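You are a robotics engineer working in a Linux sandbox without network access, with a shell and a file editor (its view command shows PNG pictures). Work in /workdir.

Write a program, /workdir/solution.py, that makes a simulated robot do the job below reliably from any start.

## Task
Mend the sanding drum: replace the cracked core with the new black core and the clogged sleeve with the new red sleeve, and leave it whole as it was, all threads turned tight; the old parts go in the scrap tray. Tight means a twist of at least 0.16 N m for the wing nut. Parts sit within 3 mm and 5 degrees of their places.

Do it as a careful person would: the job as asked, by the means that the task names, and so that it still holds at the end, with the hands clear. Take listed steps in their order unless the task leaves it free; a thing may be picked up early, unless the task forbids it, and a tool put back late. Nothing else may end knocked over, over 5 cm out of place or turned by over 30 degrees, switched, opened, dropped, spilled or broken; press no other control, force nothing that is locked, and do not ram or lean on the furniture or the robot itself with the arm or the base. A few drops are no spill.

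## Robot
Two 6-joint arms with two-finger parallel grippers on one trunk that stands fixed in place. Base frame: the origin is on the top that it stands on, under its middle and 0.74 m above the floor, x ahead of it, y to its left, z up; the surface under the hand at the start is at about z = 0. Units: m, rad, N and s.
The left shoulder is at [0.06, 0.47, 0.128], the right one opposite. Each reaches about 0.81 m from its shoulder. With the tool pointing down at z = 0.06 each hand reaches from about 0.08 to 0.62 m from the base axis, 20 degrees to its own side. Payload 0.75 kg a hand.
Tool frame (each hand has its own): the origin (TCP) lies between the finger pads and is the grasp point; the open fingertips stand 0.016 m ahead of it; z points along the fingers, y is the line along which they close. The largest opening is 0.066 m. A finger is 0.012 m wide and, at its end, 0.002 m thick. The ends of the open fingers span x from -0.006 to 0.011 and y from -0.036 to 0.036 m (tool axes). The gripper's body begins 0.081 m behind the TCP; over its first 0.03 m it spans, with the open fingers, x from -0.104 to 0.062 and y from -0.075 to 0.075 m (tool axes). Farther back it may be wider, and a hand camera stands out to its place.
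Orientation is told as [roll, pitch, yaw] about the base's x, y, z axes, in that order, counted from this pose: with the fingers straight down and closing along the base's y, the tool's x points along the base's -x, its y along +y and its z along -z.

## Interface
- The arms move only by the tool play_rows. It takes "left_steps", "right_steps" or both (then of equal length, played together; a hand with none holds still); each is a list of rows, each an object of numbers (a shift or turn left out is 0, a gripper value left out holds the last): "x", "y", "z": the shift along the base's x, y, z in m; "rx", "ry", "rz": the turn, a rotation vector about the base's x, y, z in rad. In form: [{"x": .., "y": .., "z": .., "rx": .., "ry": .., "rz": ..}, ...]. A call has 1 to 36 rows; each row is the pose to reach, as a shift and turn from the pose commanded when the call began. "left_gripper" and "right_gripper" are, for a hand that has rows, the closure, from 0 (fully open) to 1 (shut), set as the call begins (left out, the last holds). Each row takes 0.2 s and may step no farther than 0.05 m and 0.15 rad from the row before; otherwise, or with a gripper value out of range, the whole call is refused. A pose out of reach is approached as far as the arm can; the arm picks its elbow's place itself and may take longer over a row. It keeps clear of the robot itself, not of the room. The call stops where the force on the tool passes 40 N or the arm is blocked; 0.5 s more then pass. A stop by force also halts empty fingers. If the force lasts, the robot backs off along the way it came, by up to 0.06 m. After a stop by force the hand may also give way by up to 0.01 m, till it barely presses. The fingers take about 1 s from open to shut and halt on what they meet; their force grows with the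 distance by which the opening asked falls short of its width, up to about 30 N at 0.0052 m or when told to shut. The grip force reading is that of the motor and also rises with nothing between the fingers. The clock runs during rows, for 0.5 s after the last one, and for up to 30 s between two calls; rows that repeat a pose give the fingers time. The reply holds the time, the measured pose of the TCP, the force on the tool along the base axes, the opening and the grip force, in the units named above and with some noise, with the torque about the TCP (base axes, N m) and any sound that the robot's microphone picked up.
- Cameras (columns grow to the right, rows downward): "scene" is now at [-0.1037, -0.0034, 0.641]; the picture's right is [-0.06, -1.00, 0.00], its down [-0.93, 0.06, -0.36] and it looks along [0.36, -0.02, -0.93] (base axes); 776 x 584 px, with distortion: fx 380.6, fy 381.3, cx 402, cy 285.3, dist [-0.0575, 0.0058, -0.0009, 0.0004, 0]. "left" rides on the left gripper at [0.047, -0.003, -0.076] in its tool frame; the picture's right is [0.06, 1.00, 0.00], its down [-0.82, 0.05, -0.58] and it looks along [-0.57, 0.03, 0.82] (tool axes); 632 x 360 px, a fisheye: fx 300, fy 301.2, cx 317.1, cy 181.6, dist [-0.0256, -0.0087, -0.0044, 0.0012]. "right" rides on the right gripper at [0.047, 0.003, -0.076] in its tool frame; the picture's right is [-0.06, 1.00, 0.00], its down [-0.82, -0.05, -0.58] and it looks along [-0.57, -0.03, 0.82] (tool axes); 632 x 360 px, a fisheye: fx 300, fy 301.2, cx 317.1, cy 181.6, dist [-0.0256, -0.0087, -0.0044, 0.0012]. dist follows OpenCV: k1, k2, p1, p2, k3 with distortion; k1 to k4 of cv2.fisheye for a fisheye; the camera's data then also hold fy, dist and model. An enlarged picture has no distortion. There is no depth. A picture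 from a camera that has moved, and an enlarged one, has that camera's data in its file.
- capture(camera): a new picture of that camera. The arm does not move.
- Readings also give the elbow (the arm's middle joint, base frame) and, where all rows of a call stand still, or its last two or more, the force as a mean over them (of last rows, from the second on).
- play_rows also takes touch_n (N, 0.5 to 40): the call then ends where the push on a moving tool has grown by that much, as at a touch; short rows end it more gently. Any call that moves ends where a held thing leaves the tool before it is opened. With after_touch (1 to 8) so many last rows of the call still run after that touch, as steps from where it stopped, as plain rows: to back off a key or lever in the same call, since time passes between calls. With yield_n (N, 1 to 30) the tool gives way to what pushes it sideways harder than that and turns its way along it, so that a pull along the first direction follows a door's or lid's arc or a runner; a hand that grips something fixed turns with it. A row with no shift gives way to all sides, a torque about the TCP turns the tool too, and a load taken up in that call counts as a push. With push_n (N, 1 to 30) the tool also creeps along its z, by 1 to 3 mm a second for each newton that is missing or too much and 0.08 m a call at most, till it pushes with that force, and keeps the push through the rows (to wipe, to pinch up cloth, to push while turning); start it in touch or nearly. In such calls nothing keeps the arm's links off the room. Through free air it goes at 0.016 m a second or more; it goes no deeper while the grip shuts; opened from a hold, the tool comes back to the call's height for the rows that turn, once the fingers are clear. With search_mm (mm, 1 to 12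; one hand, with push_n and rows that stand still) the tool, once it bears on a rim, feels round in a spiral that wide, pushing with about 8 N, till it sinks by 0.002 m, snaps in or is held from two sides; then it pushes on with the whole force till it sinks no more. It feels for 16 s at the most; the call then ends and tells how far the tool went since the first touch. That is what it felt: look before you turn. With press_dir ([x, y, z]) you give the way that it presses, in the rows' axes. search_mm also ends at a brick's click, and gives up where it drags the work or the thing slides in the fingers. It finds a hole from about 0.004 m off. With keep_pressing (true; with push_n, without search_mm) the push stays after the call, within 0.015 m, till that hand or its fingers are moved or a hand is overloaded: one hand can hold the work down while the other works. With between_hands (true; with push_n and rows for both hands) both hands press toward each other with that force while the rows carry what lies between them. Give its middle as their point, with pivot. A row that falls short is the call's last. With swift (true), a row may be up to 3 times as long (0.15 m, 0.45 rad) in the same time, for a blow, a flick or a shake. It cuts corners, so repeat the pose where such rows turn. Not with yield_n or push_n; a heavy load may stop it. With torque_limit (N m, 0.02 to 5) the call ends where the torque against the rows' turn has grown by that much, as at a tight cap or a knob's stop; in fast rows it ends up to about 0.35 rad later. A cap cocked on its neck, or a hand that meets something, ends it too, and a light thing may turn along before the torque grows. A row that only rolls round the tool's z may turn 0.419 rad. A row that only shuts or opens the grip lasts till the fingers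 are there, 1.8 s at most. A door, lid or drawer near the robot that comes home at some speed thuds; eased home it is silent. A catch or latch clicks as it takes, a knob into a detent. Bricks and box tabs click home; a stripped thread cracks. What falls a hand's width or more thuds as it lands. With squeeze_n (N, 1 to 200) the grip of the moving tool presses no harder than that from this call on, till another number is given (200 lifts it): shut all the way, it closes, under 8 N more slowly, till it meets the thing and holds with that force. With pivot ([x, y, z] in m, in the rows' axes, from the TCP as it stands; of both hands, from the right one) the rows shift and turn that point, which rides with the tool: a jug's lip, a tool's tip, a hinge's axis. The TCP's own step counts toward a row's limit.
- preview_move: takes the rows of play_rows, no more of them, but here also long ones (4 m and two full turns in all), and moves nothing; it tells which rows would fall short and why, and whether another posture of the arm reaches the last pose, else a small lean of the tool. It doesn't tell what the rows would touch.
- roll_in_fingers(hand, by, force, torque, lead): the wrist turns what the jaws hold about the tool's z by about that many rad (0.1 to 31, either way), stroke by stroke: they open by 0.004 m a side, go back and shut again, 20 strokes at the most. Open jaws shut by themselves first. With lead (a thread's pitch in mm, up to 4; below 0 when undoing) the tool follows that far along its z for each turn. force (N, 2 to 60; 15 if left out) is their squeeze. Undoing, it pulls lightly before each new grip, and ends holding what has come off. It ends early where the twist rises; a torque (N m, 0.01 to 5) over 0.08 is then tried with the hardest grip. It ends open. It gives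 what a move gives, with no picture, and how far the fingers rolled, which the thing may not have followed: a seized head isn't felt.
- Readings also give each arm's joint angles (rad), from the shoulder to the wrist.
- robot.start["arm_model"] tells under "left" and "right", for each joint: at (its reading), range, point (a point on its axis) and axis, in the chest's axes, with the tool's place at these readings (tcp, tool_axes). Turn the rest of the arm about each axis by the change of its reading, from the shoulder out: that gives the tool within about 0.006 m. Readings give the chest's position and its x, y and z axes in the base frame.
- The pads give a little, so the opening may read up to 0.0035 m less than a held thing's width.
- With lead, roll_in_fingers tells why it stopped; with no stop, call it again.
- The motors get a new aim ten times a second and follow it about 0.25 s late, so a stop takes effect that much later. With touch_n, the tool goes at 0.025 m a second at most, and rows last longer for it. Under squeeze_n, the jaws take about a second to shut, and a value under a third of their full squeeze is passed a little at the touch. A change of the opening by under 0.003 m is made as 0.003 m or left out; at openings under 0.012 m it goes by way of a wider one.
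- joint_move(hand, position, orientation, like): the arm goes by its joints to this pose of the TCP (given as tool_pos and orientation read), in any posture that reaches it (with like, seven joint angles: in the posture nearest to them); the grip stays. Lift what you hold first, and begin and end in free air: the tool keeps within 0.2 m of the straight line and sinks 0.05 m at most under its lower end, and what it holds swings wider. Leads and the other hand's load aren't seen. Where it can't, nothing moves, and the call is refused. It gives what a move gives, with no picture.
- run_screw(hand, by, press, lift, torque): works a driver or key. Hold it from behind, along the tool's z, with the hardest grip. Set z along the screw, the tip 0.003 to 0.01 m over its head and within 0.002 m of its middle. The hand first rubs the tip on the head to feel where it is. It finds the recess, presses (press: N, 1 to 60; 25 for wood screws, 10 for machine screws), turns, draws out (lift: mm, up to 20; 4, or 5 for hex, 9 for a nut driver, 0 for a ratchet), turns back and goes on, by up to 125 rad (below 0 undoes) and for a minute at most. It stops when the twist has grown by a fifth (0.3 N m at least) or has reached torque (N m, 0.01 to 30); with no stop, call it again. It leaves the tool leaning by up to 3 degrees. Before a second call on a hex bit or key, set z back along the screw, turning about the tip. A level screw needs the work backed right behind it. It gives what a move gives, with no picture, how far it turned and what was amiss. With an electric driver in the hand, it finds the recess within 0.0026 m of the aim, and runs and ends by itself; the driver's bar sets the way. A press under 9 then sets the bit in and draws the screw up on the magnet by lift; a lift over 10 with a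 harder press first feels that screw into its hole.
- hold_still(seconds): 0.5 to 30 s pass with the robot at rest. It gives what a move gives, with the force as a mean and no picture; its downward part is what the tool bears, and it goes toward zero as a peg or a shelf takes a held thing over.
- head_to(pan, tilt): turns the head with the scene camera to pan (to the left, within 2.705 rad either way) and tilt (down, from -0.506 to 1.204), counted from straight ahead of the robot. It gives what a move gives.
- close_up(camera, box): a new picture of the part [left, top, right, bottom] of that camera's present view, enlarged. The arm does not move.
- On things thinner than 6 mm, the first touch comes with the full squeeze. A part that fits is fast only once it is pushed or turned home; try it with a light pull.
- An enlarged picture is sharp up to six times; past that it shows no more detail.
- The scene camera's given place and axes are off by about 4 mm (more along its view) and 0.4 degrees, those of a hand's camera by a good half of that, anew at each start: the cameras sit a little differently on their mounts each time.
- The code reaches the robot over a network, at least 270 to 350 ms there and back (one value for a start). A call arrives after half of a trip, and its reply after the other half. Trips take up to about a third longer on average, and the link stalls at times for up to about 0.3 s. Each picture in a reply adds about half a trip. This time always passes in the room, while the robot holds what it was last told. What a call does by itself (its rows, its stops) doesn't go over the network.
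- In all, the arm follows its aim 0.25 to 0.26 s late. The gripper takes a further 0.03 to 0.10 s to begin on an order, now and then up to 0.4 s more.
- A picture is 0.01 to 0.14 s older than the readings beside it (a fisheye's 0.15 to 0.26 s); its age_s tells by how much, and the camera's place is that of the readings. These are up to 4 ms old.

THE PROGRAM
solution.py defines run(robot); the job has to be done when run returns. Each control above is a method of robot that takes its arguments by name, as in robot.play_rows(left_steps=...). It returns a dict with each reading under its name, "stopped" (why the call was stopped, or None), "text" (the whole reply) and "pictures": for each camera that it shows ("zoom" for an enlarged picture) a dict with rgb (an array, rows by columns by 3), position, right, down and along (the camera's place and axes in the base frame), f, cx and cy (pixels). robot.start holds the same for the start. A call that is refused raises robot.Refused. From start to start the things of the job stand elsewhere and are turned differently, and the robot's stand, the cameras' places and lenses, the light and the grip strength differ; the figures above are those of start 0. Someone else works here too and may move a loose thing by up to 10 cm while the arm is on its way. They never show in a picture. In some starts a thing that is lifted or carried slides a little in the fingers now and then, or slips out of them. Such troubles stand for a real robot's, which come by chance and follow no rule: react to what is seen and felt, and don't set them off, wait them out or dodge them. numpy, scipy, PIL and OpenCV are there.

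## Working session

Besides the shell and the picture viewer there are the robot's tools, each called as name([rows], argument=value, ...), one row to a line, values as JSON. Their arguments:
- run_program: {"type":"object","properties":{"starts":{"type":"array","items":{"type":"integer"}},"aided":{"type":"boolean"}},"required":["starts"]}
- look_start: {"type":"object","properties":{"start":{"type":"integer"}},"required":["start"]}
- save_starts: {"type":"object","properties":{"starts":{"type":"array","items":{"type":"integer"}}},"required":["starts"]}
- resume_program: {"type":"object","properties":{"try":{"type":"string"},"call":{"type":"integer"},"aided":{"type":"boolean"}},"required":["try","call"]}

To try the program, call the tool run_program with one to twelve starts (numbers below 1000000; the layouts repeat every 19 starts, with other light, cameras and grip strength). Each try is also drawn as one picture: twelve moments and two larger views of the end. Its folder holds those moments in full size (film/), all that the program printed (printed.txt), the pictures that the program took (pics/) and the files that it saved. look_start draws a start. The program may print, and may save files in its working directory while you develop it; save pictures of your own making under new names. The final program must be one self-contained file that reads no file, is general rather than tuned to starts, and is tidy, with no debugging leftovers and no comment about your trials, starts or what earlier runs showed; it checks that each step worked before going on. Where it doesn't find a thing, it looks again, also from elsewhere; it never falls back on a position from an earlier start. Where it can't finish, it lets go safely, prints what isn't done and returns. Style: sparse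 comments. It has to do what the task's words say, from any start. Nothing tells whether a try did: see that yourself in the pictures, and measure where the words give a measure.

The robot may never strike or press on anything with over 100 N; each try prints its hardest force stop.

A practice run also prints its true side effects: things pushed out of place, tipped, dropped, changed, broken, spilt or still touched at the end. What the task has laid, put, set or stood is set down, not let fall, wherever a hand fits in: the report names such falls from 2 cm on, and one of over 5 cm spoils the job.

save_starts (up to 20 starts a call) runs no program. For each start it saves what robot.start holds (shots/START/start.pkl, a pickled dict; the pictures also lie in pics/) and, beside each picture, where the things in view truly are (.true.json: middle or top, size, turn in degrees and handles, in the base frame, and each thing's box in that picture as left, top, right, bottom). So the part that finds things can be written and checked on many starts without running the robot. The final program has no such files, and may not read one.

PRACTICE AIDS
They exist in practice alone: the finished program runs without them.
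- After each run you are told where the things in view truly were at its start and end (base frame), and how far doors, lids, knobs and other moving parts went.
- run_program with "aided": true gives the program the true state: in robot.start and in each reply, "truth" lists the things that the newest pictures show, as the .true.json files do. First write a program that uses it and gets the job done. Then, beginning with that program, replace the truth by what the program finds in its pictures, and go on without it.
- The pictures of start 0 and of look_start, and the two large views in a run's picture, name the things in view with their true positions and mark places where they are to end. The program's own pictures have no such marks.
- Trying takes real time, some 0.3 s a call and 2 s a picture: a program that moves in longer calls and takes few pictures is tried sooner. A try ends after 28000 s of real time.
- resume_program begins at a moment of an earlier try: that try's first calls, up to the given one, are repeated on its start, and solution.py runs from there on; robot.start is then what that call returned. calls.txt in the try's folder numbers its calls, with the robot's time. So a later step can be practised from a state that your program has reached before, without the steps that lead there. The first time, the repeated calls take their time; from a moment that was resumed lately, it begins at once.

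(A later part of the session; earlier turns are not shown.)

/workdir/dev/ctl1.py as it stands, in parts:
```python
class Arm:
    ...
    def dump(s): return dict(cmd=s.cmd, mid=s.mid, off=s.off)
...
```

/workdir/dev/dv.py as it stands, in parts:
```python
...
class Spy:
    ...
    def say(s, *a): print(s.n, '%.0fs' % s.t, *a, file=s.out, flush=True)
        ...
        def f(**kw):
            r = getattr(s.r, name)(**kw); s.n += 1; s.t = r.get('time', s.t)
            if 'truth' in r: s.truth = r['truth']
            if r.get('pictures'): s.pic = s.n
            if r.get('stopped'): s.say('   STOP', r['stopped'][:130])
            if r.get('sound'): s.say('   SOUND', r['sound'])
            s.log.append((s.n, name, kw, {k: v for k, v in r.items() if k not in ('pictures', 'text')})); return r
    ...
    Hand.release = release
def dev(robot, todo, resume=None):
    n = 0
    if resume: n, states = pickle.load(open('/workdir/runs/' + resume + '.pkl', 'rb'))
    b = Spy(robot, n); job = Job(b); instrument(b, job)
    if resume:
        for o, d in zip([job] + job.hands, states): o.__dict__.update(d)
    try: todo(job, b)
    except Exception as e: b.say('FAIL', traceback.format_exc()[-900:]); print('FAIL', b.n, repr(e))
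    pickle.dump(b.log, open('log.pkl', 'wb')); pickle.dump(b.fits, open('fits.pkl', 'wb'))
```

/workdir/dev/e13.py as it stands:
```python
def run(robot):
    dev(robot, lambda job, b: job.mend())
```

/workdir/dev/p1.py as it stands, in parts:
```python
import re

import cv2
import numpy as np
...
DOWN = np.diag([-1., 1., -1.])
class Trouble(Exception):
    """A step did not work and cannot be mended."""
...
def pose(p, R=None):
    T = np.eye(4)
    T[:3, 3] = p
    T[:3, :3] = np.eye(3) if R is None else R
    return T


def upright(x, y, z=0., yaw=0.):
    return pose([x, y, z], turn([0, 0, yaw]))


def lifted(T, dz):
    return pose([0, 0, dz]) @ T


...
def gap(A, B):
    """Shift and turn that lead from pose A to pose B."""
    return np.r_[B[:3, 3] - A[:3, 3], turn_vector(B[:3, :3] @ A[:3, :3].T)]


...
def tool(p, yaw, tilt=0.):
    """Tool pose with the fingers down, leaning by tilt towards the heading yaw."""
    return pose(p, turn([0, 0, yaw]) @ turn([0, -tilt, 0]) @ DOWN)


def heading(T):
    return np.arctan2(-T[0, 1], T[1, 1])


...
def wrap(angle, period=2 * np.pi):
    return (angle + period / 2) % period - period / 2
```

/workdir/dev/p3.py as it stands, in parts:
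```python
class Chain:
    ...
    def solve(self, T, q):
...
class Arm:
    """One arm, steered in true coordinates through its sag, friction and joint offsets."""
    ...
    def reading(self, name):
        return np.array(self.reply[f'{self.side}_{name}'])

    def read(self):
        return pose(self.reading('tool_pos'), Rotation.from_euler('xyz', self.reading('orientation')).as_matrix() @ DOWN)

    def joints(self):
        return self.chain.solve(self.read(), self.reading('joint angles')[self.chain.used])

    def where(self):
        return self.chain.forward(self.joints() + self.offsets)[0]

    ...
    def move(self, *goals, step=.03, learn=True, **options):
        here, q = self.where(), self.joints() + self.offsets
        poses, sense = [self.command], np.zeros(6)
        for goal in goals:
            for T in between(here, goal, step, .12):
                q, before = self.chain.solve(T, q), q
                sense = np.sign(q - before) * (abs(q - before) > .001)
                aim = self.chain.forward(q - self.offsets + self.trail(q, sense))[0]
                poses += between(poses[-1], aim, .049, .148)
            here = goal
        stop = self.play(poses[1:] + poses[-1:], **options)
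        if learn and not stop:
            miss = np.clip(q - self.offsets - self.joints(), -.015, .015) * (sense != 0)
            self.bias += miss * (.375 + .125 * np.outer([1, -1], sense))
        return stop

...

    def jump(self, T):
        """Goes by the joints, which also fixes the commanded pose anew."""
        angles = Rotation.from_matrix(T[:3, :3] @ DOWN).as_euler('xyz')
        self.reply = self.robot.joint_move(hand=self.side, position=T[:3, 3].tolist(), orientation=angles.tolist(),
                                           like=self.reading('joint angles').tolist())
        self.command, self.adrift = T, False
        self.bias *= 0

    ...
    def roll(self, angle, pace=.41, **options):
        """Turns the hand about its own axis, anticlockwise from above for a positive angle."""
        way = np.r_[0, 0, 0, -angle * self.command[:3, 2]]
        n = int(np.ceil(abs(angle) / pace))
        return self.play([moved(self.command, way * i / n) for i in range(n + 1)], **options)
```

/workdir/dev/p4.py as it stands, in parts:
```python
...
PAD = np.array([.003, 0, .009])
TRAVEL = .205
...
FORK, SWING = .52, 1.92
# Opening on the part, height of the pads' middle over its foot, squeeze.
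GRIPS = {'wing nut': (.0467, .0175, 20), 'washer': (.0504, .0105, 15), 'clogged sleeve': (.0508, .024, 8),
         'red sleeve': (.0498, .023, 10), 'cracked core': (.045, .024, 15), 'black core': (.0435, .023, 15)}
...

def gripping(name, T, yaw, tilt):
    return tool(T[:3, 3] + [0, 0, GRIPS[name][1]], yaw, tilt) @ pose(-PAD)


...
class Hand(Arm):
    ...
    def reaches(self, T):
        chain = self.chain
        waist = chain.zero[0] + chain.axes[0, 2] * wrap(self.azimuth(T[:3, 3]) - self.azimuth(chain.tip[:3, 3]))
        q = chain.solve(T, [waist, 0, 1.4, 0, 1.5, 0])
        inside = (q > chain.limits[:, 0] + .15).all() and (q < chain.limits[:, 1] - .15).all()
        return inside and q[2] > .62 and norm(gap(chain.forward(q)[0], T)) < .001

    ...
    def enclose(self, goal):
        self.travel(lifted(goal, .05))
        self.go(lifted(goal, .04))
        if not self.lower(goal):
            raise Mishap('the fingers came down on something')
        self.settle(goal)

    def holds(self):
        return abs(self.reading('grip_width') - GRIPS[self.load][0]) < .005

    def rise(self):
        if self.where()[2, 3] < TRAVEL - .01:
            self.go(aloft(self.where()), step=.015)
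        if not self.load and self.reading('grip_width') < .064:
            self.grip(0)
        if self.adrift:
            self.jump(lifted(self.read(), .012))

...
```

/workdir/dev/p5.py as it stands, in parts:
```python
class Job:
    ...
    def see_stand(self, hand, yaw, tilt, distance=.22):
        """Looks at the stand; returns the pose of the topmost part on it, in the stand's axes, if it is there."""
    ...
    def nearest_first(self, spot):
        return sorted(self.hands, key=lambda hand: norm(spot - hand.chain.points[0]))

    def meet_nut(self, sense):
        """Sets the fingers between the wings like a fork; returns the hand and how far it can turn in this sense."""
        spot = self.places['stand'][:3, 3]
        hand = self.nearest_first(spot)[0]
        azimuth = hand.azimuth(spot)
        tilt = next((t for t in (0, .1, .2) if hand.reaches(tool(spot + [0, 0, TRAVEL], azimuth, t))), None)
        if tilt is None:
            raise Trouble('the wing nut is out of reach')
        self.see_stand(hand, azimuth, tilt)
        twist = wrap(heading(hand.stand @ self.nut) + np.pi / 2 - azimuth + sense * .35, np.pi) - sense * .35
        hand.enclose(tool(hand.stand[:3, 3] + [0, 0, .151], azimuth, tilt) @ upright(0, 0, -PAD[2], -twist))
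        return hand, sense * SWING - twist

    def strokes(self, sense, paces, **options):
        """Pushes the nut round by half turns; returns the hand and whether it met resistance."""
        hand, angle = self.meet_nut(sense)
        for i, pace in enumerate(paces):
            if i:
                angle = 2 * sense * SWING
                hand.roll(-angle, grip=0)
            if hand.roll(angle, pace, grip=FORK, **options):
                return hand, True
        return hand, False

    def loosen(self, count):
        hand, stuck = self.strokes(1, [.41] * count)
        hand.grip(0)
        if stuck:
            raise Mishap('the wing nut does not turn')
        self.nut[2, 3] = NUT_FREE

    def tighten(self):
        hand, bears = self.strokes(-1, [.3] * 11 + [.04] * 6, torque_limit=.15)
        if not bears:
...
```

View /tmp/a.png

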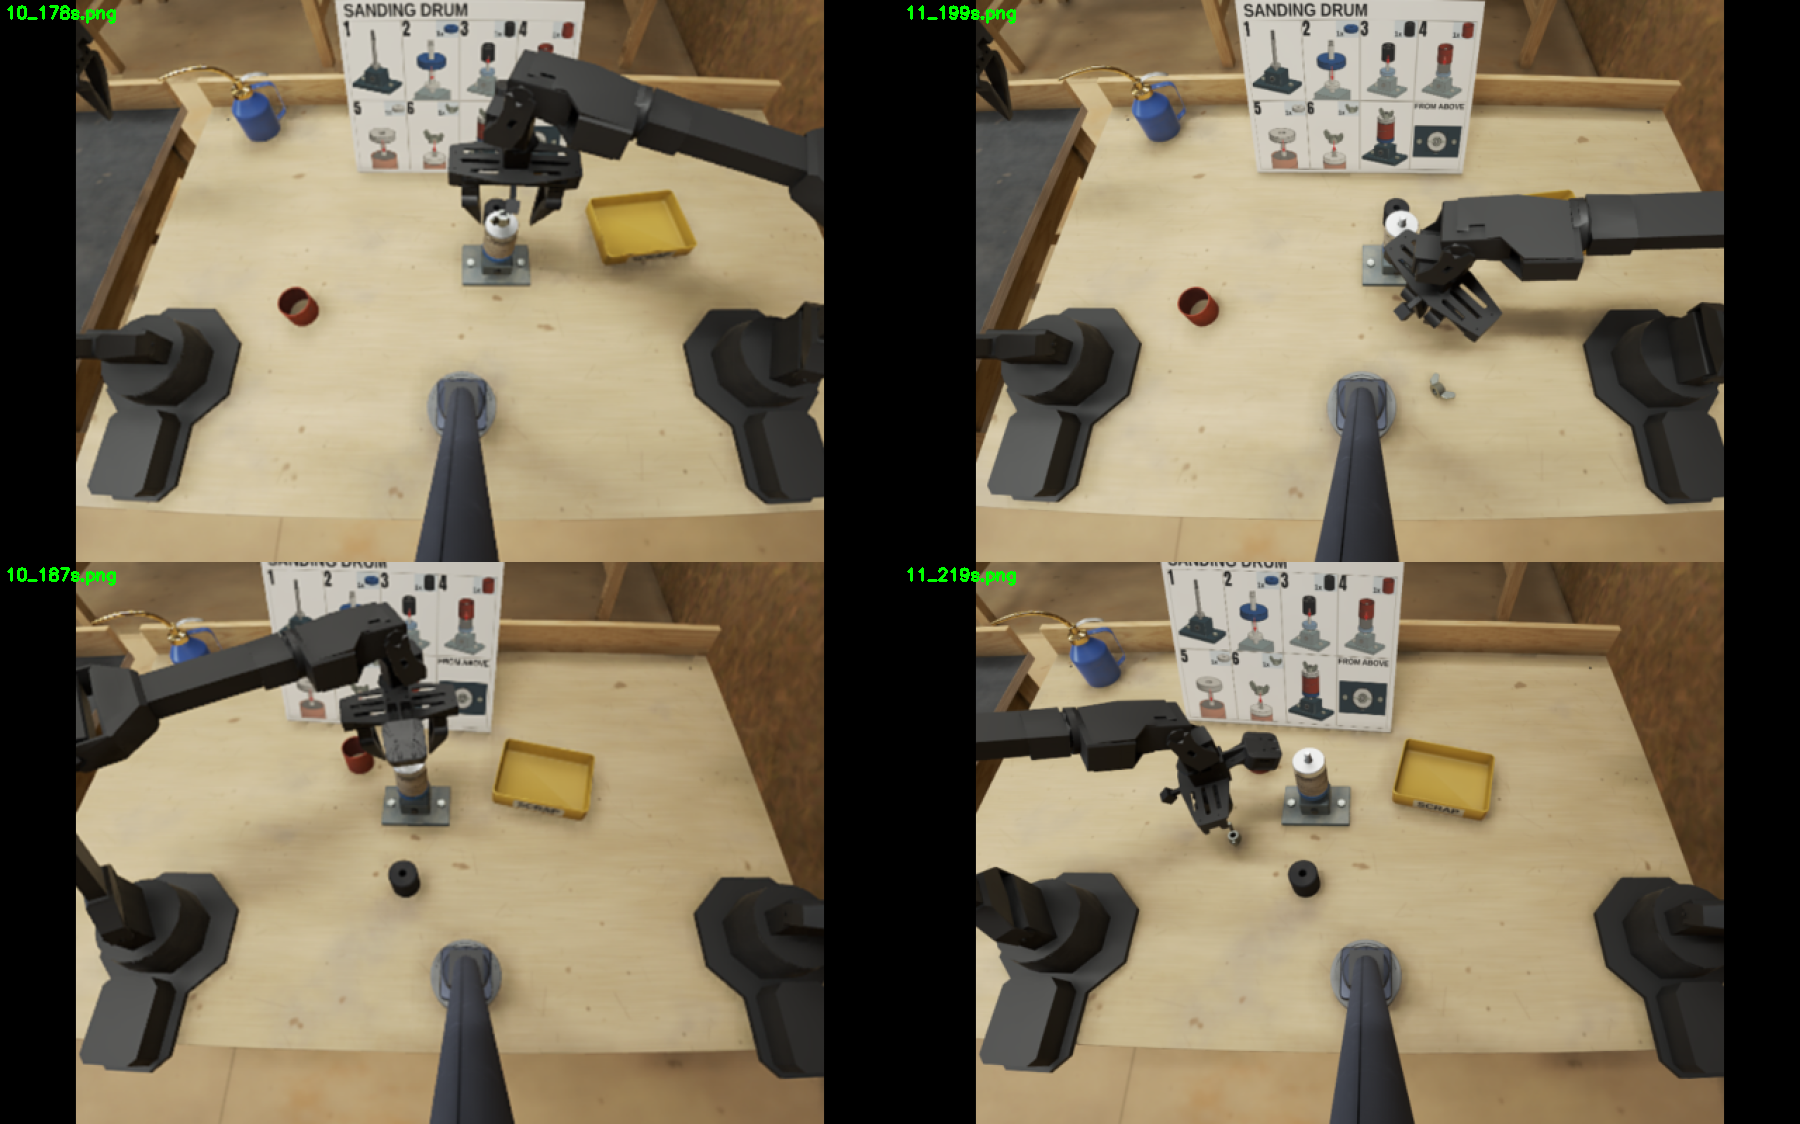

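```bash
cd /workdir/runs; for s in 0 3 4 8 13 5; do echo == $s; grep "fit see_held\|release\|fit set_down\|STOP\|SOUND\|plan" 020_start$s/trace.txt | cut -c1-150; done
```

```text
== 0
68 177s   plan right yaw 3.13 tilt 0.00
85 212s   release r [  89.3 -109.3   -0.5] r[ -0.1   0.1 -29.4] F[-0.1 -1.8 12.5] w0.0476 wing nut [  96 -113   12] y60.0 t0
88 218s   plan right yaw 1.53 tilt 0.00
106 255s   release r [ 249.6 -129.    -0.9] r[  0.1   0.1 -67.8] F[0.5 0.6 6.9] w0.0504 washer [ 254 -130    6] y114.0 t0
109 261s   plan right yaw 1.53 tilt 0.00
122 289s     fit set_down q0.96 [ 156.4 -277.9   -1.5] r[-0.1  0.1 81.2] d [-0.9 -1.4 -1.5]
127 297s   release r [ 163.  -238.9    3. ] r[ -0.1  -0.5 108.7] F[0.8 1.2 5.9] w0.0508 clogged sleeve [ 167 -241   29] y-69.0 t0
130 303s   plan right yaw 1.53 tilt 0.00
144 328s     fit set_down q0.84 [ 159.3 -277.    -1.6] r[-0.  -0.  80.5] d [ 2.9  0.9 -0.2]
149 337s   release r [ 152.  -310.1    2.9] r[ 0.3 -0.4 74.4] F[-2.9 -4.4 23.2] w0.0456 cracked core [ 155 -312   29] y-104.0 t0
152 343s   plan left yaw -0.95 tilt 0.00
167 374s     fit see_held q0.97 [175.5 -21.4 176.2] r[  -0.1   -0.4 -145.7] d [ 0.2 -0.2 -0.8]
178 393s   release l [199.   -9.1  72. ] r[  -0.1   -0.3 -145.4] F[ 0.3 -4.  10.2] w0.0448 black core [200 -10  99] y75.0 t0
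181 398s   plan left yaw -1.82 tilt 0.00
195 425s     fit see_held q0.87 [178.5 -23.1 177. ] r[   0.    -0.3 -144.9] d [ 1.3 -0.6  0.3]
203 440s   release l [199.9  -9.4  70.9] r[  -0.4   -0.  -145.7] F[ 1.4 -5.  11.5] w0.0498 red sleeve [201 -11  99] y159.0 t0
206 445s   plan right yaw -1.19 tilt 0.00
221 481s     fit see_held q0.99 [199.7  20.6 173.6] r[ 0.4  0.3 87.4] d [ 1.   1.5 -0.4]
228 493s   release r [197.8  -8.2 122. ] r[ 0.4 -0.2 87.7] F[-0.1  3.9 11.7] w0.0504 washer [200  -9 130] y-89.0 t1
231 498s   plan right yaw -0.51 tilt 0.00
245 527s     fit see_held q0.80 [206.7  17.9 175.4] r[ 0.   0.4 73.6] d [ 1.1  0.3 -1.2]
253 540s   release r [197.7  -9.8 145.6] r[ 0.3 -0.5 73.2] F[ 0.9  0.4 11.7] w0.0476 wing nut [200 -10 158] y163.0 t0
294 682s    STOP stopped in row 30 (right hand): the torque grew by the amount asked; the commanded pose is now the measured one
== 3
69 184s   plan left yaw 0.03 tilt 0.00
88 222s   release l [ 90.1 248.3  -2. ] r[ -0.3  -0.3 -82. ] F[-1.3  1.5 12.3] w0.0475 wing nut [ 88 245  12] y-172.0 t0
91 228s   plan left yaw -1.32 tilt 0.00
107 257s   release l [270.1  87.8  -2.1] r[ -0.2  -0.5 -89.2] F[ 2.2 -3.9 10.3] w0.0490 washer [266  84   6] y-105.0 t0
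110 263s   plan right yaw 1.65 tilt 0.35
126 300s     fit set_down q0.97 [ 194.6 -255.5   -3.2] r[  0.    0.1 121.4] d [ 4.4 -4.7 -3.2]
128 302s     fit set_down q0.97 [ 192.4 -253.8   -4.2] r[ -0.    0.  121.8] d [-2.2  1.8 -1.1]
133 311s   release r [ 175.6 -224.3    0.2] r[ 0.2 -0.2 93.2] F[-0.4 -2.3  9.9] w0.0504 clogged sleeve [ 172 -223   29] y-92.0 t0
136 318s   plan right yaw 1.65 tilt 0.35
150 347s     fit set_down q0.85 [ 191.4 -257.9   -3.1] r[ -0.1   0.  121.7] d [-1.  -4.1  1.2]
155 355s   release r [ 213.  -282.4   -0.2] r[  0.1  -0.8 122.4] F[-0.1 -2.5 18.3] w0.0456 cracked core [ 206 -281   29] y-63.0 t0
158 362s   plan left yaw -1.00 tilt 0.00
175 397s     fit see_held q1.00 [160.1  66.4 174.5] r[ -0.5  -0.3 -75.5] d [ 0.9 -0.6 -0.2]
188 419s   release l [154.1  93.1  72.8] r[ -0.    0.2 -76. ] F[ 1.2 -1.6 12.8] w0.0454 black core [150  90  99] y-163.0 t0
191 424s   plan left yaw -0.34 tilt 0.20
205 452s     fit see_held q0.79 [155.6  86.  174.8] r[ -0.5  -0.3 -75.7] d [1.1 0.6 0.6]
213 466s   release l [154.1  92.6  72.6] r[ -0.   -0.3 -75.9] F[ 0.1 -1.8  9.4] w0.0499 red sleeve [150  90  99] y92.0 t0
216 471s   plan left yaw -1.57 tilt 0.00
230 497s     fit see_held q0.66 [159.6  65.8 169.8] r[  0.    0.7 -76. ] d [ 0.7 -0.5 -2.4]
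235 506s   release l [153.6  94.  123.2] r[  0.    0.1 -76. ] F[-1.2  2.7 12.1] w0.0489 washer [150  89 130] y-92.0 t1
238 511s   plan left yaw -1.44 tilt 0.00
252 538s     fit see_held q0.74 [161.3  68.5 174.4] r[  0.9   1.2 -76.9] d [ 1.1  0.6 -0.6]
257 547s   release l [154.3  92.9 143.1] r[ -0.4  -0.6 -75.8] F[ 2.5 -7.8  3.2] w0.0475 wing nut [150  90 158] y-166.0 t0
295 687s    STOP stopped in row 28 (left hand): the torque grew by the amount asked; the commanded pose is now the measured one
== 4
70 186s   plan left yaw 0.03 tilt 0.00
89 222s   release l [192.2 228.   -0.5] r[ -0.   -0.  -18.5] F[-0.7  3.3 13.8] w0.0475 wing nut [194 231  12] y-108.0 t0
92 228s   plan left yaw -1.23 tilt 0.00
110 262s   release l [110.5 268.7  -1. ] r[ -0.5  -0.4 -76.2] F[-0.2 -0.1 12.5] w0.0492 washer [112 272   6] y-94.0 t0
113 268s   plan right yaw 1.33 tilt 0.35
131 306s     fit set_down q0.99 [ 258.4 -265.3    0.6] r[-0.   0.  86.2] d [ 0.5 -1.6  0.6]
136 315s   release r [ 260.  -227.3    3.5] r[ 0.1 -0.1 50.8] F[-1.  -1.7 10. ] w0.0500 clogged sleeve [ 259 -222   29] y-115.0 t0
139 321s   plan right yaw 1.33 tilt 0.35
154 351s     fit set_down q0.90 [ 256.6 -263.2    1.6] r[-0.   0.  86.7] d [-1.7  2.1  1. ]
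159 359s   release r [ 257.1 -300.4    5.1] r[ 0.1 -0.3 83.6] F[-2.  -3.3 12.7] w0.0441 cracked core [ 256 -296   29] y-82.0 t1
162 365s   plan left yaw -1.83 tilt 0.00
179 400s     fit see_held q1.00 [205.7  59.8 172.3] r[  0.2   0.1 -69.7] d [ 0.5 -0.4 -0.3]
192 422s   release l [197.2  84.7  72.3] r[  0.2  -0.1 -70.3] F[ 0.  -1.7 12.4] w0.0451 black core [200  89  99] y73.0 t0
195 428s   plan left yaw -3.74 tilt 0.00
210 461s     fit see_held q0.84 [205.8  61.4 175.1] r[ -0.3  -0.4 -70.3] d [-0.2  0.8  0.3]
220 478s   release l [197.6  83.6  71.3] r[ -0.1  -0.4 -70.3] F[-0.2  1.2 11.1] w0.0504 red sleeve [201  89  99] y-157.0 t0
223 483s   plan left yaw -1.33 tilt 0.00
237 510s     fit see_held q0.98 [204.5  57.3 175.1] r[ -0.4  -0.5 -70.5] d [-1.1 -0.8  0.2]
246 525s   release l [196.6  85.5 123. ] r[ -0.1  -0.1 -70.4] F[ 0.3  0.6 14.8] w0.0488 washer [200  90 130] y-86.0 t0
249 529s   plan left yaw -0.32 tilt 0.00
263 555s     fit see_held q0.79 [204.8  59.7 172.4] r[  0.6   0.8 -70.5] d [-1.8 -0.6 -0.3]
267 563s   release l [196.6  85.7 144.3] r[ -0.2  -0.5 -70.4] F[ 0.8 -1.6 14.3] w0.0475 wing nut [200  90 158] y-160.0 t0
305 704s    STOP stopped in row 31 (left hand): the torque grew by the amount asked; the commanded pose is now the measured one
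== 8
67 173s   plan right yaw -0.01 tilt 0.00
84 207s   release r [170.1 -49.8  -2.2] r[-0.2  0.  75.6] F[-0.1  2.2  7.7] w0.0475 wing nut [169 -50  12] y-13.0 t0
87 213s   plan right yaw 1.04 tilt 0.00
103 242s   release r [ 191.2 -168.     0.3] r[ 0.2 -0.4 52.4] F[ 0.7  0.6 12. ] w0.0503 washer [ 190 -169    6] y-101.0 t0
106 248s   plan right yaw 1.04 tilt 0.00
118 270s     fit set_down q1.00 [ 357.2 -342.7   -5.7] r[ 0.   0.  60.9] d [ 1.8 -1.2 -5.7]
123 278s   release r [ 374.1 -308.6    3.1] r[ 0.  -0.5 55.7] F[-1.4 -0.1  7.7] w0.0504 clogged sleeve [ 372 -310   29] y-93.0 t0
126 284s   plan right yaw 1.04 tilt 0.00
138 308s     fit set_down q0.77 [ 358.3 -343.6   -4.8] r[-0.   0.  60.3] d [ 1.1 -0.9  0.8]
143 316s   release r [ 342.5 -372.2    0.9] r[-0.  -0.7 61.8] F[-0.8  0.1 17.3] w0.0456 cracked core [ 340 -373   29] y-91.0 t0
146 322s   plan right yaw 1.93 tilt 0.20
160 351s     fit see_held q1.00 [306.3 -50.  172.1] r[ 0.2  0.4 59.2] d [-0.5  0.7 -1. ]
169 368s   release r [300.3 -58.1  73. ] r[ 0.3 -0.6 59.6] F[1.2 1.  9.6] w0.0449 black core [300 -60  99] y141.0 t0
172 373s   plan left yaw -1.04 tilt 0.35
190 409s     fit see_held q0.76 [308.3 -63.1 177.9] r[ -0.7  -1.9 -64.9] d [-0.5 -0.5  0.1]
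197 422s   release l [304.6 -55.3  71.9] r[ -0.2  -0.3 -65.6] F[-1.4  0.8  9.2] w0.0503 red sleeve [301 -61  99] y87.0 t0
200 426s   plan right yaw 0.91 tilt 0.00
215 458s     fit see_held q0.96 [312.6 -34.6 179.1] r[ 0.5 -0.7 59.5] d [-0.8  1.2 -0. ]
223 472s   release r [299.7 -58.6 123.7] r[ 0.1 -0.1 59.6] F[ 2.2  4.7 10. ] w0.0503 washer [300 -60 130] y-94.0 t0
226 476s   plan right yaw 1.31 tilt 0.00
240 501s     fit see_held q0.79 [312.1 -36.6 180. ] r[-0.1  0.4 59.5] d [-1.1  0.8 -0.7]
245 510s   release r [300.1 -59.2 145.9] r[ 0.4 -0.3 59.6] F[ 1.  -0.7  9.7] w0.0475 wing nut [300 -60 158] y-29.0 t0
283 646s    STOP stopped in row 27 (right hand): the torque grew by the amount asked; the commanded pose is now the measured one
== 13
66 175s   plan right yaw -0.01 tilt 0.00
83 210s   release r [170.4 -47.2   0.9] r[ 0.1 -0.2 89.7] F[ 0.8 -1.6 11.8] w0.0474 wing nut [169 -47  12] y-2.0 t0
86 216s   plan right yaw 1.09 tilt 0.00
104 247s   release r [ 370.7 -148.9   -0.3] r[ 0.1 -0.2 46.1] F[-0.2  1.1  9.4] w0.0496 washer [ 369 -150    6] y-115.0 t0
107 254s   plan right yaw 1.09 tilt 0.00
121 279s     fit set_down q0.77 [ 171.9 -282.7   -0.5] r[ -0.   0. 130.] d [ 1.4 -0.7 -0.5]
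126 288s   release r [ 148.3 -251.5    2.3] r[ -0.   -0.3 110.8] F[ 0.1 -0.1 10.4] w0.0500 clogged sleeve [ 145 -250   29] y-37.0 t0
129 294s   plan right yaw 1.09 tilt 0.00
142 319s     fit set_down q0.95 [ 170.5 -286.9   -2.6] r[ -0.    0.  130.8] d [-1.4 -4.3 -2.1]
147 328s   release r [ 195.1 -309.4    4.2] r[ -0.1  -0.4 106.8] F[-0.8 -1.  13.6] w0.0456 cracked core [ 191 -309   29] y-46.0 t0
150 334s   plan left yaw -0.84 tilt 0.20
166 367s     fit see_held q1.00 [306.  -18.2 174.5] r[  0.1   0.2 -62.6] d [-0.1 -0.9  0. ]
179 388s   release l [302.6 -10.6  72.2] r[ -0.4  -0.5 -63.2] F[-1.3  4.7  6.2] w0.0454 black core [300 -10  99] y-1.0 t0
182 393s   plan left yaw -1.13 tilt 0.20
196 421s     fit see_held q0.74 [302.3 -18.6 175.1] r[ -0.3  -0.2 -63.2] d [ 0.  -0.8  0.2]
205 437s   release l [302.3 -10.5  72.4] r[ -0.4  -0.4 -63.1] F[ 1.4 -3.2 11. ] w0.0498 red sleeve [299 -10  99] y61.0 t0
208 442s   plan right yaw 0.80 tilt 0.00
223 474s     fit see_held q0.99 [323.6 -22.3 170.9] r[ -0.3   0.4 -23.4] d [-1.3 -1.4 -0.3]
228 484s   release r [301.2 -10.2 123.6] r[  0.9  -0.1 -23.5] F[2.9 4.8 7.4] w0.0495 washer [300 -10 130] y174.0 t0
231 489s   plan right yaw 1.56 tilt 0.00
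246 520s     fit see_held q0.81 [325.1 -23.6 181.8] r[  0.6   0.9 -23.2] d [-0.5 -0.2  2.2]
254 532s     fit see_held q0.82 [328.2 -22.7 174.6] r[ -0.2   0.1 -23.6] d [0.2 0.1 0.1]
264 546s     fit see_held q0.77 [328.1 -24.6 170.6] r[ -0.5  -0.4 -23.8] d [-0.1 -0.2 -0.3]
272 559s   release r [301.2  -9.9 141.9] r[  0.6  -0.2 -23.4] F[ 5.5 10.7  8. ] w0.0456 wing nut [300 -10 158] y-114.0 t0
315 710s    STOP stopped in row 32 (right hand): the torque grew by the amount asked; the commanded pose is now the measured one
== 5
68 189s   plan left yaw -3.13 tilt 0.00
87 231s   release l [110.5 109.6  -1.4] r[ -0.2  -0.2 -39.1] F[ 0.7 -2.   2.8] w0.0456 wing nut [105 109  13] y51.0 t4
90 237s   plan left yaw -1.15 tilt 0.00
107 268s   release l [309.6 209.3  -0.3] r[  0.1   0.  -46.5] F[-0.3  0.3 10.4] w0.0499 washer [304 210   6] y-71.0 t0
110 275s   plan right yaw 1.21 tilt 0.20
127 310s     fit set_down q0.97 [ 184.8 -222.9   -4. ] r[ 0.1 -0.  66.6] d [ 7.9 -3.1 -4. ]
129 313s     fit set_down q1.00 [ 183.7 -222.2   -4.2] r[-0.1  0.1 67.2] d [-1.1  0.6 -0.2]
134 321s   release r [ 200.1 -187.1   -0.3] r[ 0.2 -0.6 77.6] F[-0.5 -0.4  9.7] w0.0507 clogged sleeve [ 195 -190   29] y-82.0 t0
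137 327s   plan right yaw 1.21 tilt 0.20
```

```bash
cd /workdir/dev; python3 - <<'E'
s=open('p3.py').read()
s=s.replace("""        poses, sense = [self.command], np.zeros(6)
""","""        poses, sense, rest = [self.command], np.zeros(6), q
""")
s=s.replace("""                q, before = self.chain.solve(T, q), q
                sense = np.sign(q - before) * (abs(q - before) > .001)
""","""                q = self.chain.solve(T, q)
                sense, rest = np.where(abs(q - rest) > .001, [np.sign(q - rest), q], [sense, rest])
""")
s=s.replace("""        if learn and not stop:
""","""        self.note(q, sense, stop, learn, goals[-1])
        if learn and not stop:
""")
a=s.index("    def jump"); b=s.index("    def grip")
s=s[:a]+'''    def anchor(self):
        """A short move by the joints fixes the commanded pose anew."""
        T = lifted(self.read(), .012)
        angles = Rotation.from_matrix(T[:3, :3] @ DOWN).as_euler('xyz')
        with suppress(self.robot.Refused):
            self.reply = self.robot.joint_move(hand=self.side, position=T[:3, 3].tolist(), orientation=angles.tolist(),
                                               like=self.reading('joint angles').tolist())
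            self.command, self.adrift = T, False
            self.bias *= 0

'''+s[b:]
open('p3.py','w').write(s)
s=open('p1.py').read()
s=s.replace("import re\n","import re\nfrom contextlib import suppress\n")
open('p1.py','w').write(s)
s=open('p4.py').read()
s=s.replace("self.jump(lifted(self.read(), .012))","self.anchor()")
s=s.replace("'wing nut': (.0467, .0175, 20)","'wing nut': (.0467, .012, 20)")
s=s.replace("""    def holds(self):""","""    def swing(self, spot, twist, pace=.41, **options):
        \"\"\"Rolls the hand over this spot to this twist; returns whether it met resistance.\"\"\"
        for _ in range(5):
            stop = self.roll(twist - self.twist(self.where()), pace, **options)
            if not stop or 'left the tool' not in stop:
                break
            self.move(pose(spot, self.where()[:3, :3]), learn=False)
        return bool(stop)

    def holds(self):""")
open('p4.py','w').write(s)
s=open('p5.py').read()
a=s.index("    def meet_nut"); b=s.index("    def loosen")
s=s[:a]+'''    def strokes(self, sense, paces, **options):
        """Pushes the wings round by half turns, the fingers between them; returns the hand and whether they resisted."""
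        spot = self.places['stand'][:3, 3]
        hand = self.nearest_first(spot)[0]
        azimuth = hand.azimuth(spot)
        tilt = next((t for t in (0, .1, .2) if hand.reaches(tool(spot + [0, 0, TRAVEL], azimuth, t))), None)
        if tilt is None:
            raise Trouble('the wing nut is out of reach')
        self.see_stand(hand, azimuth, tilt)
        twist = wrap(heading(hand.stand @ self.nut) + np.pi / 2 - azimuth + sense * .35, np.pi) - sense * .35
        goal = tool(hand.stand[:3, 3] + [0, 0, .151], azimuth, tilt) @ upright(0, 0, -PAD[2], -twist)
        hand.enclose(goal)
        for i, pace in enumerate(paces):
            if i:
                hand.swing(goal[:3, 3], -sense * SWING, grip=0)
            if hand.swing(goal[:3, 3], sense * SWING, pace, grip=FORK, **options):
                return hand, True
        return hand, False

'''+s[b:]
open('p5.py','w').write(s)
s=open('dv.py').read()
s=s.replace("def dev(robot","""MOVES = []
def note(a, q, sense, stop, learn, goal):
    if not stop: MOVES.append(dict(n=a.robot.n, side=a.side, q=a.joints(), want=q - a.offsets, sense=sense, learn=learn, cmd=a.chain.solve(a.command, a.joints()), bias=a.bias.copy(), miss=gap(goal, a.where()), load=a.load, adrift=a.adrift, who=[sys._getframe(k).f_code.co_name for k in (2, 3)], F=a.reading('force')))
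Arm.note = note
def dev(robot""")
s=s.replace("pickle.dump(b.fits, open('fits.pkl', 'wb'))","pickle.dump(b.fits, open('fits.pkl', 'wb')); pickle.dump(MOVES, open('moves.pkl', 'wb'))")
s=s.replace("b.say('FAIL', traceback.format_exc()[-900:])","b.say('FAIL', repr(e), [f.name + ':%d' % f.lineno for f in traceback.extract_tb(e.__traceback__)][2:])")
open('dv.py','w').write(s)
E
sh mk.sh e13.py
```

```text
(no output)
```

run_program(starts=[2,5,6,9,11,12,14,15,16,17], aided=true)

```text
start 2: the program ran to its end; ended at 695 s after 306 calls; force stops 0; side effects: none; picture: runs/021_start2/film.png
truly, at the start (base frame, m): guide wheel middle [0.3, 0.09, 0.068], turned -90.0 degrees; black core middle [0.406, 0.124, 0.025], turned -120.0 degrees; red sleeve middle [0.32, 0.251, 0.025], turned -37.0 degrees; clamp washer middle [0.3, 0.09, 0.13], turned -90.0 degrees; wing nut middle [0.3, 0.09, 0.149], turned -90.0 degrees; clogged sleeve middle [0.3, 0.09, 0.099], turned -90.0 degrees; scrap tray top [0.368, -0.099, 0.004], turned -62.0 degrees; scrap tray middle [0.368, -0.099, 0.018], turned -62.0 degrees; leaflet middle [0.622, 0.151, 0.133], turned -89.0 degrees
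truly, at the end (base frame, m): guide wheel middle [0.3, 0.089, 0.068], turned -89.0 degrees; black core middle [0.3, 0.09, 0.099], turned -163.0 degrees; red sleeve middle [0.3, 0.09, 0.099], turned -55.0 degrees; clamp washer middle [0.3, 0.089, 0.13], turned -90.0 degrees; wing nut middle [0.3, 0.09, 0.149], turned 34.0 degrees; cracked core middle [0.384, -0.129, 0.029], turned -53.0 degrees; clogged sleeve middle [0.353, -0.06, 0.029], turned -88.0 degrees; scrap tray top [0.37, -0.097, 0.004], turned -62.0 degrees

start 5: the program ran to its end; ended at 340 s after 145 calls; force stops 0; side effects: none; picture: runs/021_start5/film.png
truly, at the start (base frame, m): guide wheel middle [0.25, 0.04, 0.068], turned -90.0 degrees; black core middle [0.203, 0.162, 0.025], turned -24.0 degrees; red sleeve middle [0.352, 0.354, 0.025], turned 63.0 degrees; clamp washer middle [0.25, 0.04, 0.13], turned -90.0 degrees; wing nut middle [0.25, 0.04, 0.149], turned -90.0 degrees; clogged sleeve middle [0.25, 0.04, 0.099], turned -90.0 degrees; scrap tray top [0.178, -0.221, 0.004], turned -114.0 degrees; scrap tray middle [0.178, -0.221, 0.018], turned -114.0 degrees; leaflet middle [0.459, -0.08, 0.133], turned -81.0 degrees
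truly, at the end (base frame, m): guide wheel middle [0.25, 0.04, 0.068], turned -90.0 degrees; black core middle [0.203, 0.162, 0.025], turned -24.0 degrees; red sleeve middle [0.352, 0.354, 0.025], turned 63.0 degrees; clamp washer middle [0.305, 0.21, 0.006], turned -63.0 degrees; wing nut middle [0.104, 0.108, 0.012], turned 52.0 degrees; cracked core middle [0.25, 0.04, 0.099], turned -97.0 degrees; clogged sleeve middle [0.188, -0.189, 0.029], turned -95.0 degrees; scrap tray top [0.178, -0.221, 0.004], turned -114.0 degrees; leaflet middle [0.459, -0.08, 0.133], turned -81.0 degrees; scrap tray middle [0.178, -0.221, 0.018], turned -114.0 degrees; oil can middle [0.58, 0.57, 0.093], turned -60.0 degrees
FAIL 145 Mishap('the part has left the fingers')

start 6: the program ran to its end; ended at 686 s after 314 calls; force stops 0; side effects: none; picture: runs/021_start6/film.png
truly, at the start (base frame, m): guide wheel middle [0.25, -0.06, 0.068], turned -90.0 degrees; black core middle [0.344, -0.062, 0.025], turned 26.0 degrees; red sleeve middle [0.16, 0.272, 0.025], turned -118.0 degrees; clamp washer middle [0.25, -0.06, 0.13], turned -90.0 degrees; wing nut middle [0.25, -0.06, 0.149], turned -90.0 degrees; clogged sleeve middle [0.25, -0.06, 0.099], turned -90.0 degrees; scrap tray top [0.326, -0.33, 0.004], turned -82.0 degrees; oil can middle [0.58, 0.47, 0.093], turned -60.0 degrees; scrap tray middle [0.326, -0.33, 0.018], turned -82.0 degrees; leaflet middle [0.561, 0.006, 0.133], turned -90.0 degrees
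truly, at the end (base frame, m): guide wheel middle [0.25, -0.06, 0.068], turned -91.0 degrees; black core middle [0.25, -0.061, 0.099], turned 78.0 degrees; red sleeve middle [0.251, -0.061, 0.099], turned -126.0 degrees; clamp washer middle [0.25, -0.06, 0.13], turned -95.0 degrees; wing nut middle [0.25, -0.06, 0.149], turned -27.0 degrees; cracked core middle [0.337, -0.367, 0.029], turned 153.0 degrees; clogged sleeve middle [0.32, -0.293, 0.029], turned -79.0 degrees; scrap tray top [0.326, -0.33, 0.004], turned -82.0 degrees; scrap tray middle [0.326, -0.33, 0.018], turned -82.0 degrees; oil can middle [0.58, 0.47, 0.093], turned -60.0 degrees

start 9: the program ran to its end; ended at 502 s after 238 calls; force stops 0; side effects: drum washer is still touched; picture: runs/021_start9/film.png
truly, at the start (base frame, m): guide wheel middle [0.25, 0.04, 0.068], turned -90.0 degrees; black core middle [0.131, -0.012, 0.025], turned 65.0 degrees; red sleeve middle [0.299, 0.209, 0.025], turned -87.0 degrees; clamp washer middle [0.25, 0.04, 0.13], turned -90.0 degrees; wing nut middle [0.25, 0.04, 0.149], turned -90.0 degrees; clogged sleeve middle [0.25, 0.04, 0.099], turned -90.0 degrees; scrap tray top [0.224, -0.226, 0.004], turned -85.0 degrees; leaflet middle [0.5, 0.057, 0.133], turned -84.0 degrees; scrap tray middle [0.224, -0.226, 0.018], turned -85.0 degrees
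truly, at the end (base frame, m): guide wheel middle [0.25, 0.04, 0.068], turned -90.0 degrees; black core middle [0.25, 0.04, 0.099], turned -16.0 degrees; red sleeve middle [0.25, 0.04, 0.099], turned -106.0 degrees; clamp washer middle [0.261, 0.015, 0.184], turned -82.0 degrees; wing nut middle [0.124, 0.107, 0.012], turned -55.0 degrees; cracked core middle [0.23, -0.257, 0.029], turned -66.0 degrees; clogged sleeve middle [0.219, -0.188, 0.029], turned -85.0 degrees; scrap tray top [0.225, -0.224, 0.004], turned -85.0 degrees; leaflet middle [0.5, 0.057, 0.133], turned -84.0 degrees; scrap tray middle [0.225, -0.224, 0.018], turned -85.0 degrees
FAIL 238 Mishap('the washer was not recognised in the fingers')

start 11: the program ran to its end; ended at 239 s after 101 calls; force stops 0; side effects: none; picture: runs/021_start11/film.png
truly, at the start (base frame, m): guide wheel middle [0.25, -0.06, 0.068], turned -90.0 degrees; black core middle [0.252, 0.289, 0.025], turned -172.0 degrees; red sleeve middle [0.208, 0.192, 0.025], turned -150.0 degrees; clamp washer middle [0.25, -0.06, 0.13], turned -90.0 degrees; wing nut middle [0.25, -0.06, 0.149], turned -90.0 degrees; clogged sleeve middle [0.25, -0.06, 0.099], turned -90.0 degrees; scrap tray top [0.187, -0.238, 0.004], turned -79.0 degrees; leaflet middle [0.446, -0.009, 0.133], turned -100.0 degrees; scrap tray middle [0.187, -0.238, 0.018], turned -79.0 degrees
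truly, at the end (base frame, m): guide wheel middle [0.25, -0.06, 0.068], turned -90.0 degrees; black core middle [0.252, 0.289, 0.025], turned -172.0 degrees; red sleeve middle [0.208, 0.192, 0.025], turned -150.0 degrees; clamp washer middle [0.318, -0.233, 0.006], turned 156.0 degrees; wing nut middle [0.129, -0.047, 0.012], turned 155.0 degrees; cracked core middle [0.25, -0.06, 0.099], turned -90.0 degrees; clogged sleeve middle [0.25, -0.06, 0.099], turned -90.0 degrees; scrap tray top [0.187, -0.238, 0.004], turned -79.0 degrees; scrap tray middle [0.187, -0.238, 0.018], turned -79.0 degrees; leaflet middle [0.446, -0.009, 0.133], turned -100.0 degrees; oil can middle [0.58, 0.47, 0.093], turned -60.0 degrees
FAIL 101 Mishap('the part has left the fingers')

start 12: the program ran to its end; ended at 706 s after 316 calls; force stops 0; side effects: none; picture: runs/021_start12/film.png
truly, at the start (base frame, m): guide wheel middle [0.3, 0.04, 0.068], turned -90.0 degrees; black core middle [0.194, 0.11, 0.025], turned 25.0 degrees; red sleeve middle [0.363, 0.177, 0.025], turned 21.0 degrees; clamp washer middle [0.3, 0.04, 0.13], turned -90.0 degrees; wing nut middle [0.3, 0.04, 0.149], turned -90.0 degrees; clogged sleeve middle [0.3, 0.04, 0.099], turned -90.0 degrees; scrap tray top [0.257, -0.167, 0.004], turned -86.0 degrees; scrap tray middle [0.257, -0.167, 0.018], turned -86.0 degrees; leaflet middle [0.548, 0.064, 0.133], turned -85.0 degrees
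truly, at the end (base frame, m): guide wheel middle [0.3, 0.039, 0.068], turned -116.0 degrees; black core middle [0.299, 0.04, 0.099], turned 38.0 degrees; red sleeve middle [0.3, 0.04, 0.099], turned -6.0 degrees; clamp washer middle [0.299, 0.04, 0.13], turned -115.0 degrees; wing nut middle [0.3, 0.04, 0.149], turned 33.0 degrees; cracked core middle [0.257, -0.199, 0.029], turned -92.0 degrees; clogged sleeve middle [0.251, -0.125, 0.029], turned -94.0 degrees; scrap tray top [0.258, -0.166, 0.004], turned -86.0 degrees; scrap tray middle [0.258, -0.166, 0.018], turned -86.0 degrees; oil can middle [0.63, 0.57, 0.093], turned -60.0 degrees

start 14: the program ran to its end; ended at 733 s after 325 calls; force stops 0; side effects: none; picture: runs/021_start14/film.png
truly, at the start (base frame, m): guide wheel middle [0.3, 0.09, 0.068], turned -90.0 degrees; black core middle [0.15, 0.099, 0.025], turned -115.0 degrees; red sleeve middle [0.398, 0.204, 0.025], turned 17.0 degrees; clamp washer middle [0.3, 0.09, 0.13], turned -90.0 degrees; wing nut middle [0.3, 0.09, 0.149], turned -90.0 degrees; clogged sleeve middle [0.3, 0.09, 0.099], turned -90.0 degrees; scrap tray top [0.352, -0.141, 0.004], turned -103.0 degrees; scrap tray middle [0.352, -0.141, 0.018], turned -103.0 degrees; leaflet middle [0.585, 0.155, 0.133], turned -94.0 degrees
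truly, at the end (base frame, m): guide wheel middle [0.3, 0.09, 0.068], turned -90.0 degrees; black core middle [0.3, 0.09, 0.099], turned -96.0 degrees; red sleeve middle [0.3, 0.09, 0.099], turned -3.0 degrees; clamp washer middle [0.3, 0.09, 0.13], turned -90.0 degrees; wing nut middle [0.3, 0.09, 0.149], turned 35.0 degrees; cracked core middle [0.344, -0.177, 0.029], turned -97.0 degrees; clogged sleeve middle [0.363, -0.108, 0.029], turned -102.0 degrees; scrap tray top [0.353, -0.141, 0.004], turned -103.0 degrees

start 15: the program ran to its end; ended at 710 s after 312 calls; force stops 0; side effects: none; picture: runs/021_start15/film.png
truly, at the start (base frame, m): guide wheel middle [0.2, 0.09, 0.068], turned -90.0 degrees; black core middle [0.085, 0.151, 0.025], turned -11.0 degrees; red sleeve middle [0.102, 0.263, 0.025], turned 56.0 degrees; clamp washer middle [0.2, 0.09, 0.13], turned -90.0 degrees; wing nut middle [0.2, 0.09, 0.149], turned -90.0 degrees; clogged sleeve middle [0.2, 0.09, 0.099], turned -90.0 degrees; scrap tray top [0.141, -0.205, 0.004], turned -115.0 degrees; leaflet middle [0.461, 0.185, 0.133], turned -74.0 degrees; oil can middle [0.53, 0.62, 0.093], turned -60.0 degrees; scrap tray middle [0.141, -0.205, 0.018], turned -115.0 degrees
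truly, at the end (base frame, m): guide wheel middle [0.2, 0.09, 0.068], turned -90.0 degrees; black core middle [0.2, 0.09, 0.099], turned 105.0 degrees; red sleeve middle [0.2, 0.09, 0.099], turned 66.0 degrees; clamp washer middle [0.2, 0.09, 0.13], turned -85.0 degrees; wing nut middle [0.2, 0.09, 0.149], turned -153.0 degrees; cracked core middle [0.126, -0.23, 0.029], turned -105.0 degrees; clogged sleeve middle [0.161, -0.166, 0.029], turned -95.0 degrees; scrap tray top [0.142, -0.202, 0.004], turned -115.0 degrees; oil can middle [0.53, 0.62, 0.093], turned -60.0 degrees; leaflet middle [0.461, 0.185, 0.133], turned -74.0 degrees; scrap tray middle [0.142, -0.202, 0.018], turned -115.0 degrees

start 16: the program ran to its end; ended at 687 s after 308 calls; force stops 0; side effects: none; picture: runs/021_start16/film.png
truly, at the start (base frame, m): guide wheel middle [0.3, 0.09, 0.068], turned -90.0 degrees; black core middle [0.332, 0.208, 0.025], turned -118.0 degrees; red sleeve middle [0.04, 0.267, 0.025], turned 79.0 degrees; clamp washer middle [0.3, 0.09, 0.13], turned -90.0 degrees; wing nut middle [0.3, 0.09, 0.149], turned -90.0 degrees; clogged sleeve middle [0.3, 0.09, 0.099], turned -90.0 degrees; scrap tray top [0.338, -0.187, 0.004], turned -65.0 degrees; leaflet middle [0.566, 0.225, 0.133], turned -102.0 degrees; scrap tray middle [0.338, -0.187, 0.018], turned -65.0 degrees
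truly, at the end (base frame, m): guide wheel middle [0.3, 0.089, 0.068], turned -92.0 degrees; black core middle [0.3, 0.09, 0.099], turned -135.0 degrees; red sleeve middle [0.3, 0.09, 0.099], turned 112.0 degrees; clamp washer middle [0.3, 0.09, 0.13], turned -98.0 degrees; wing nut middle [0.3, 0.09, 0.149], turned 32.0 degrees; cracked core middle [0.352, -0.22, 0.029], turned -45.0 degrees; clogged sleeve middle [0.327, -0.151, 0.029], turned -92.0 degrees; scrap tray top [0.339, -0.186, 0.004], turned -66.0 degrees; scrap tray middle [0.339, -0.186, 0.018], turned -66.0 degrees; leaflet middle [0.566, 0.225, 0.133], turned -102.0 degrees

start 17: the program ran to its end; ended at 687 s after 313 calls; force stops 0; side effects: none; picture: runs/021_start17/film.png
truly, at the start (base frame, m): guide wheel middle [0.3, 0.09, 0.068], turned -90.0 degrees; black core middle [0.304, 0.226, 0.025], turned 105.0 degrees; red sleeve middle [0.094, 0.195, 0.025], turned -30.0 degrees; clamp washer middle [0.3, 0.09, 0.13], turned -90.0 degrees; wing nut middle [0.3, 0.09, 0.149], turned -90.0 degrees; clogged sleeve middle [0.3, 0.09, 0.099], turned -90.0 degrees; scrap tray top [0.219, -0.255, 0.004], turned -96.0 degrees; scrap tray middle [0.219, -0.255, 0.018], turned -96.0 degrees; leaflet middle [0.575, 0.08, 0.133], turned -82.0 degrees
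truly, at the end (base frame, m): guide wheel middle [0.3, 0.09, 0.068], turned -90.0 degrees; black core middle [0.3, 0.09, 0.099], turned 78.0 degrees; red sleeve middle [0.3, 0.091, 0.099], turned -4.0 degrees; clamp washer middle [0.3, 0.09, 0.13], turned -90.0 degrees; wing nut middle [0.3, 0.09, 0.149], turned 35.0 degrees; cracked core middle [0.219, -0.288, 0.029], turned -108.0 degrees; clogged sleeve middle [0.227, -0.216, 0.029], turned -113.0 degrees; scrap tray top [0.221, -0.253, 0.004], turned -96.0 degrees; scrap tray middle [0.221, -0.253, 0.018], turned -96.0 degrees
```

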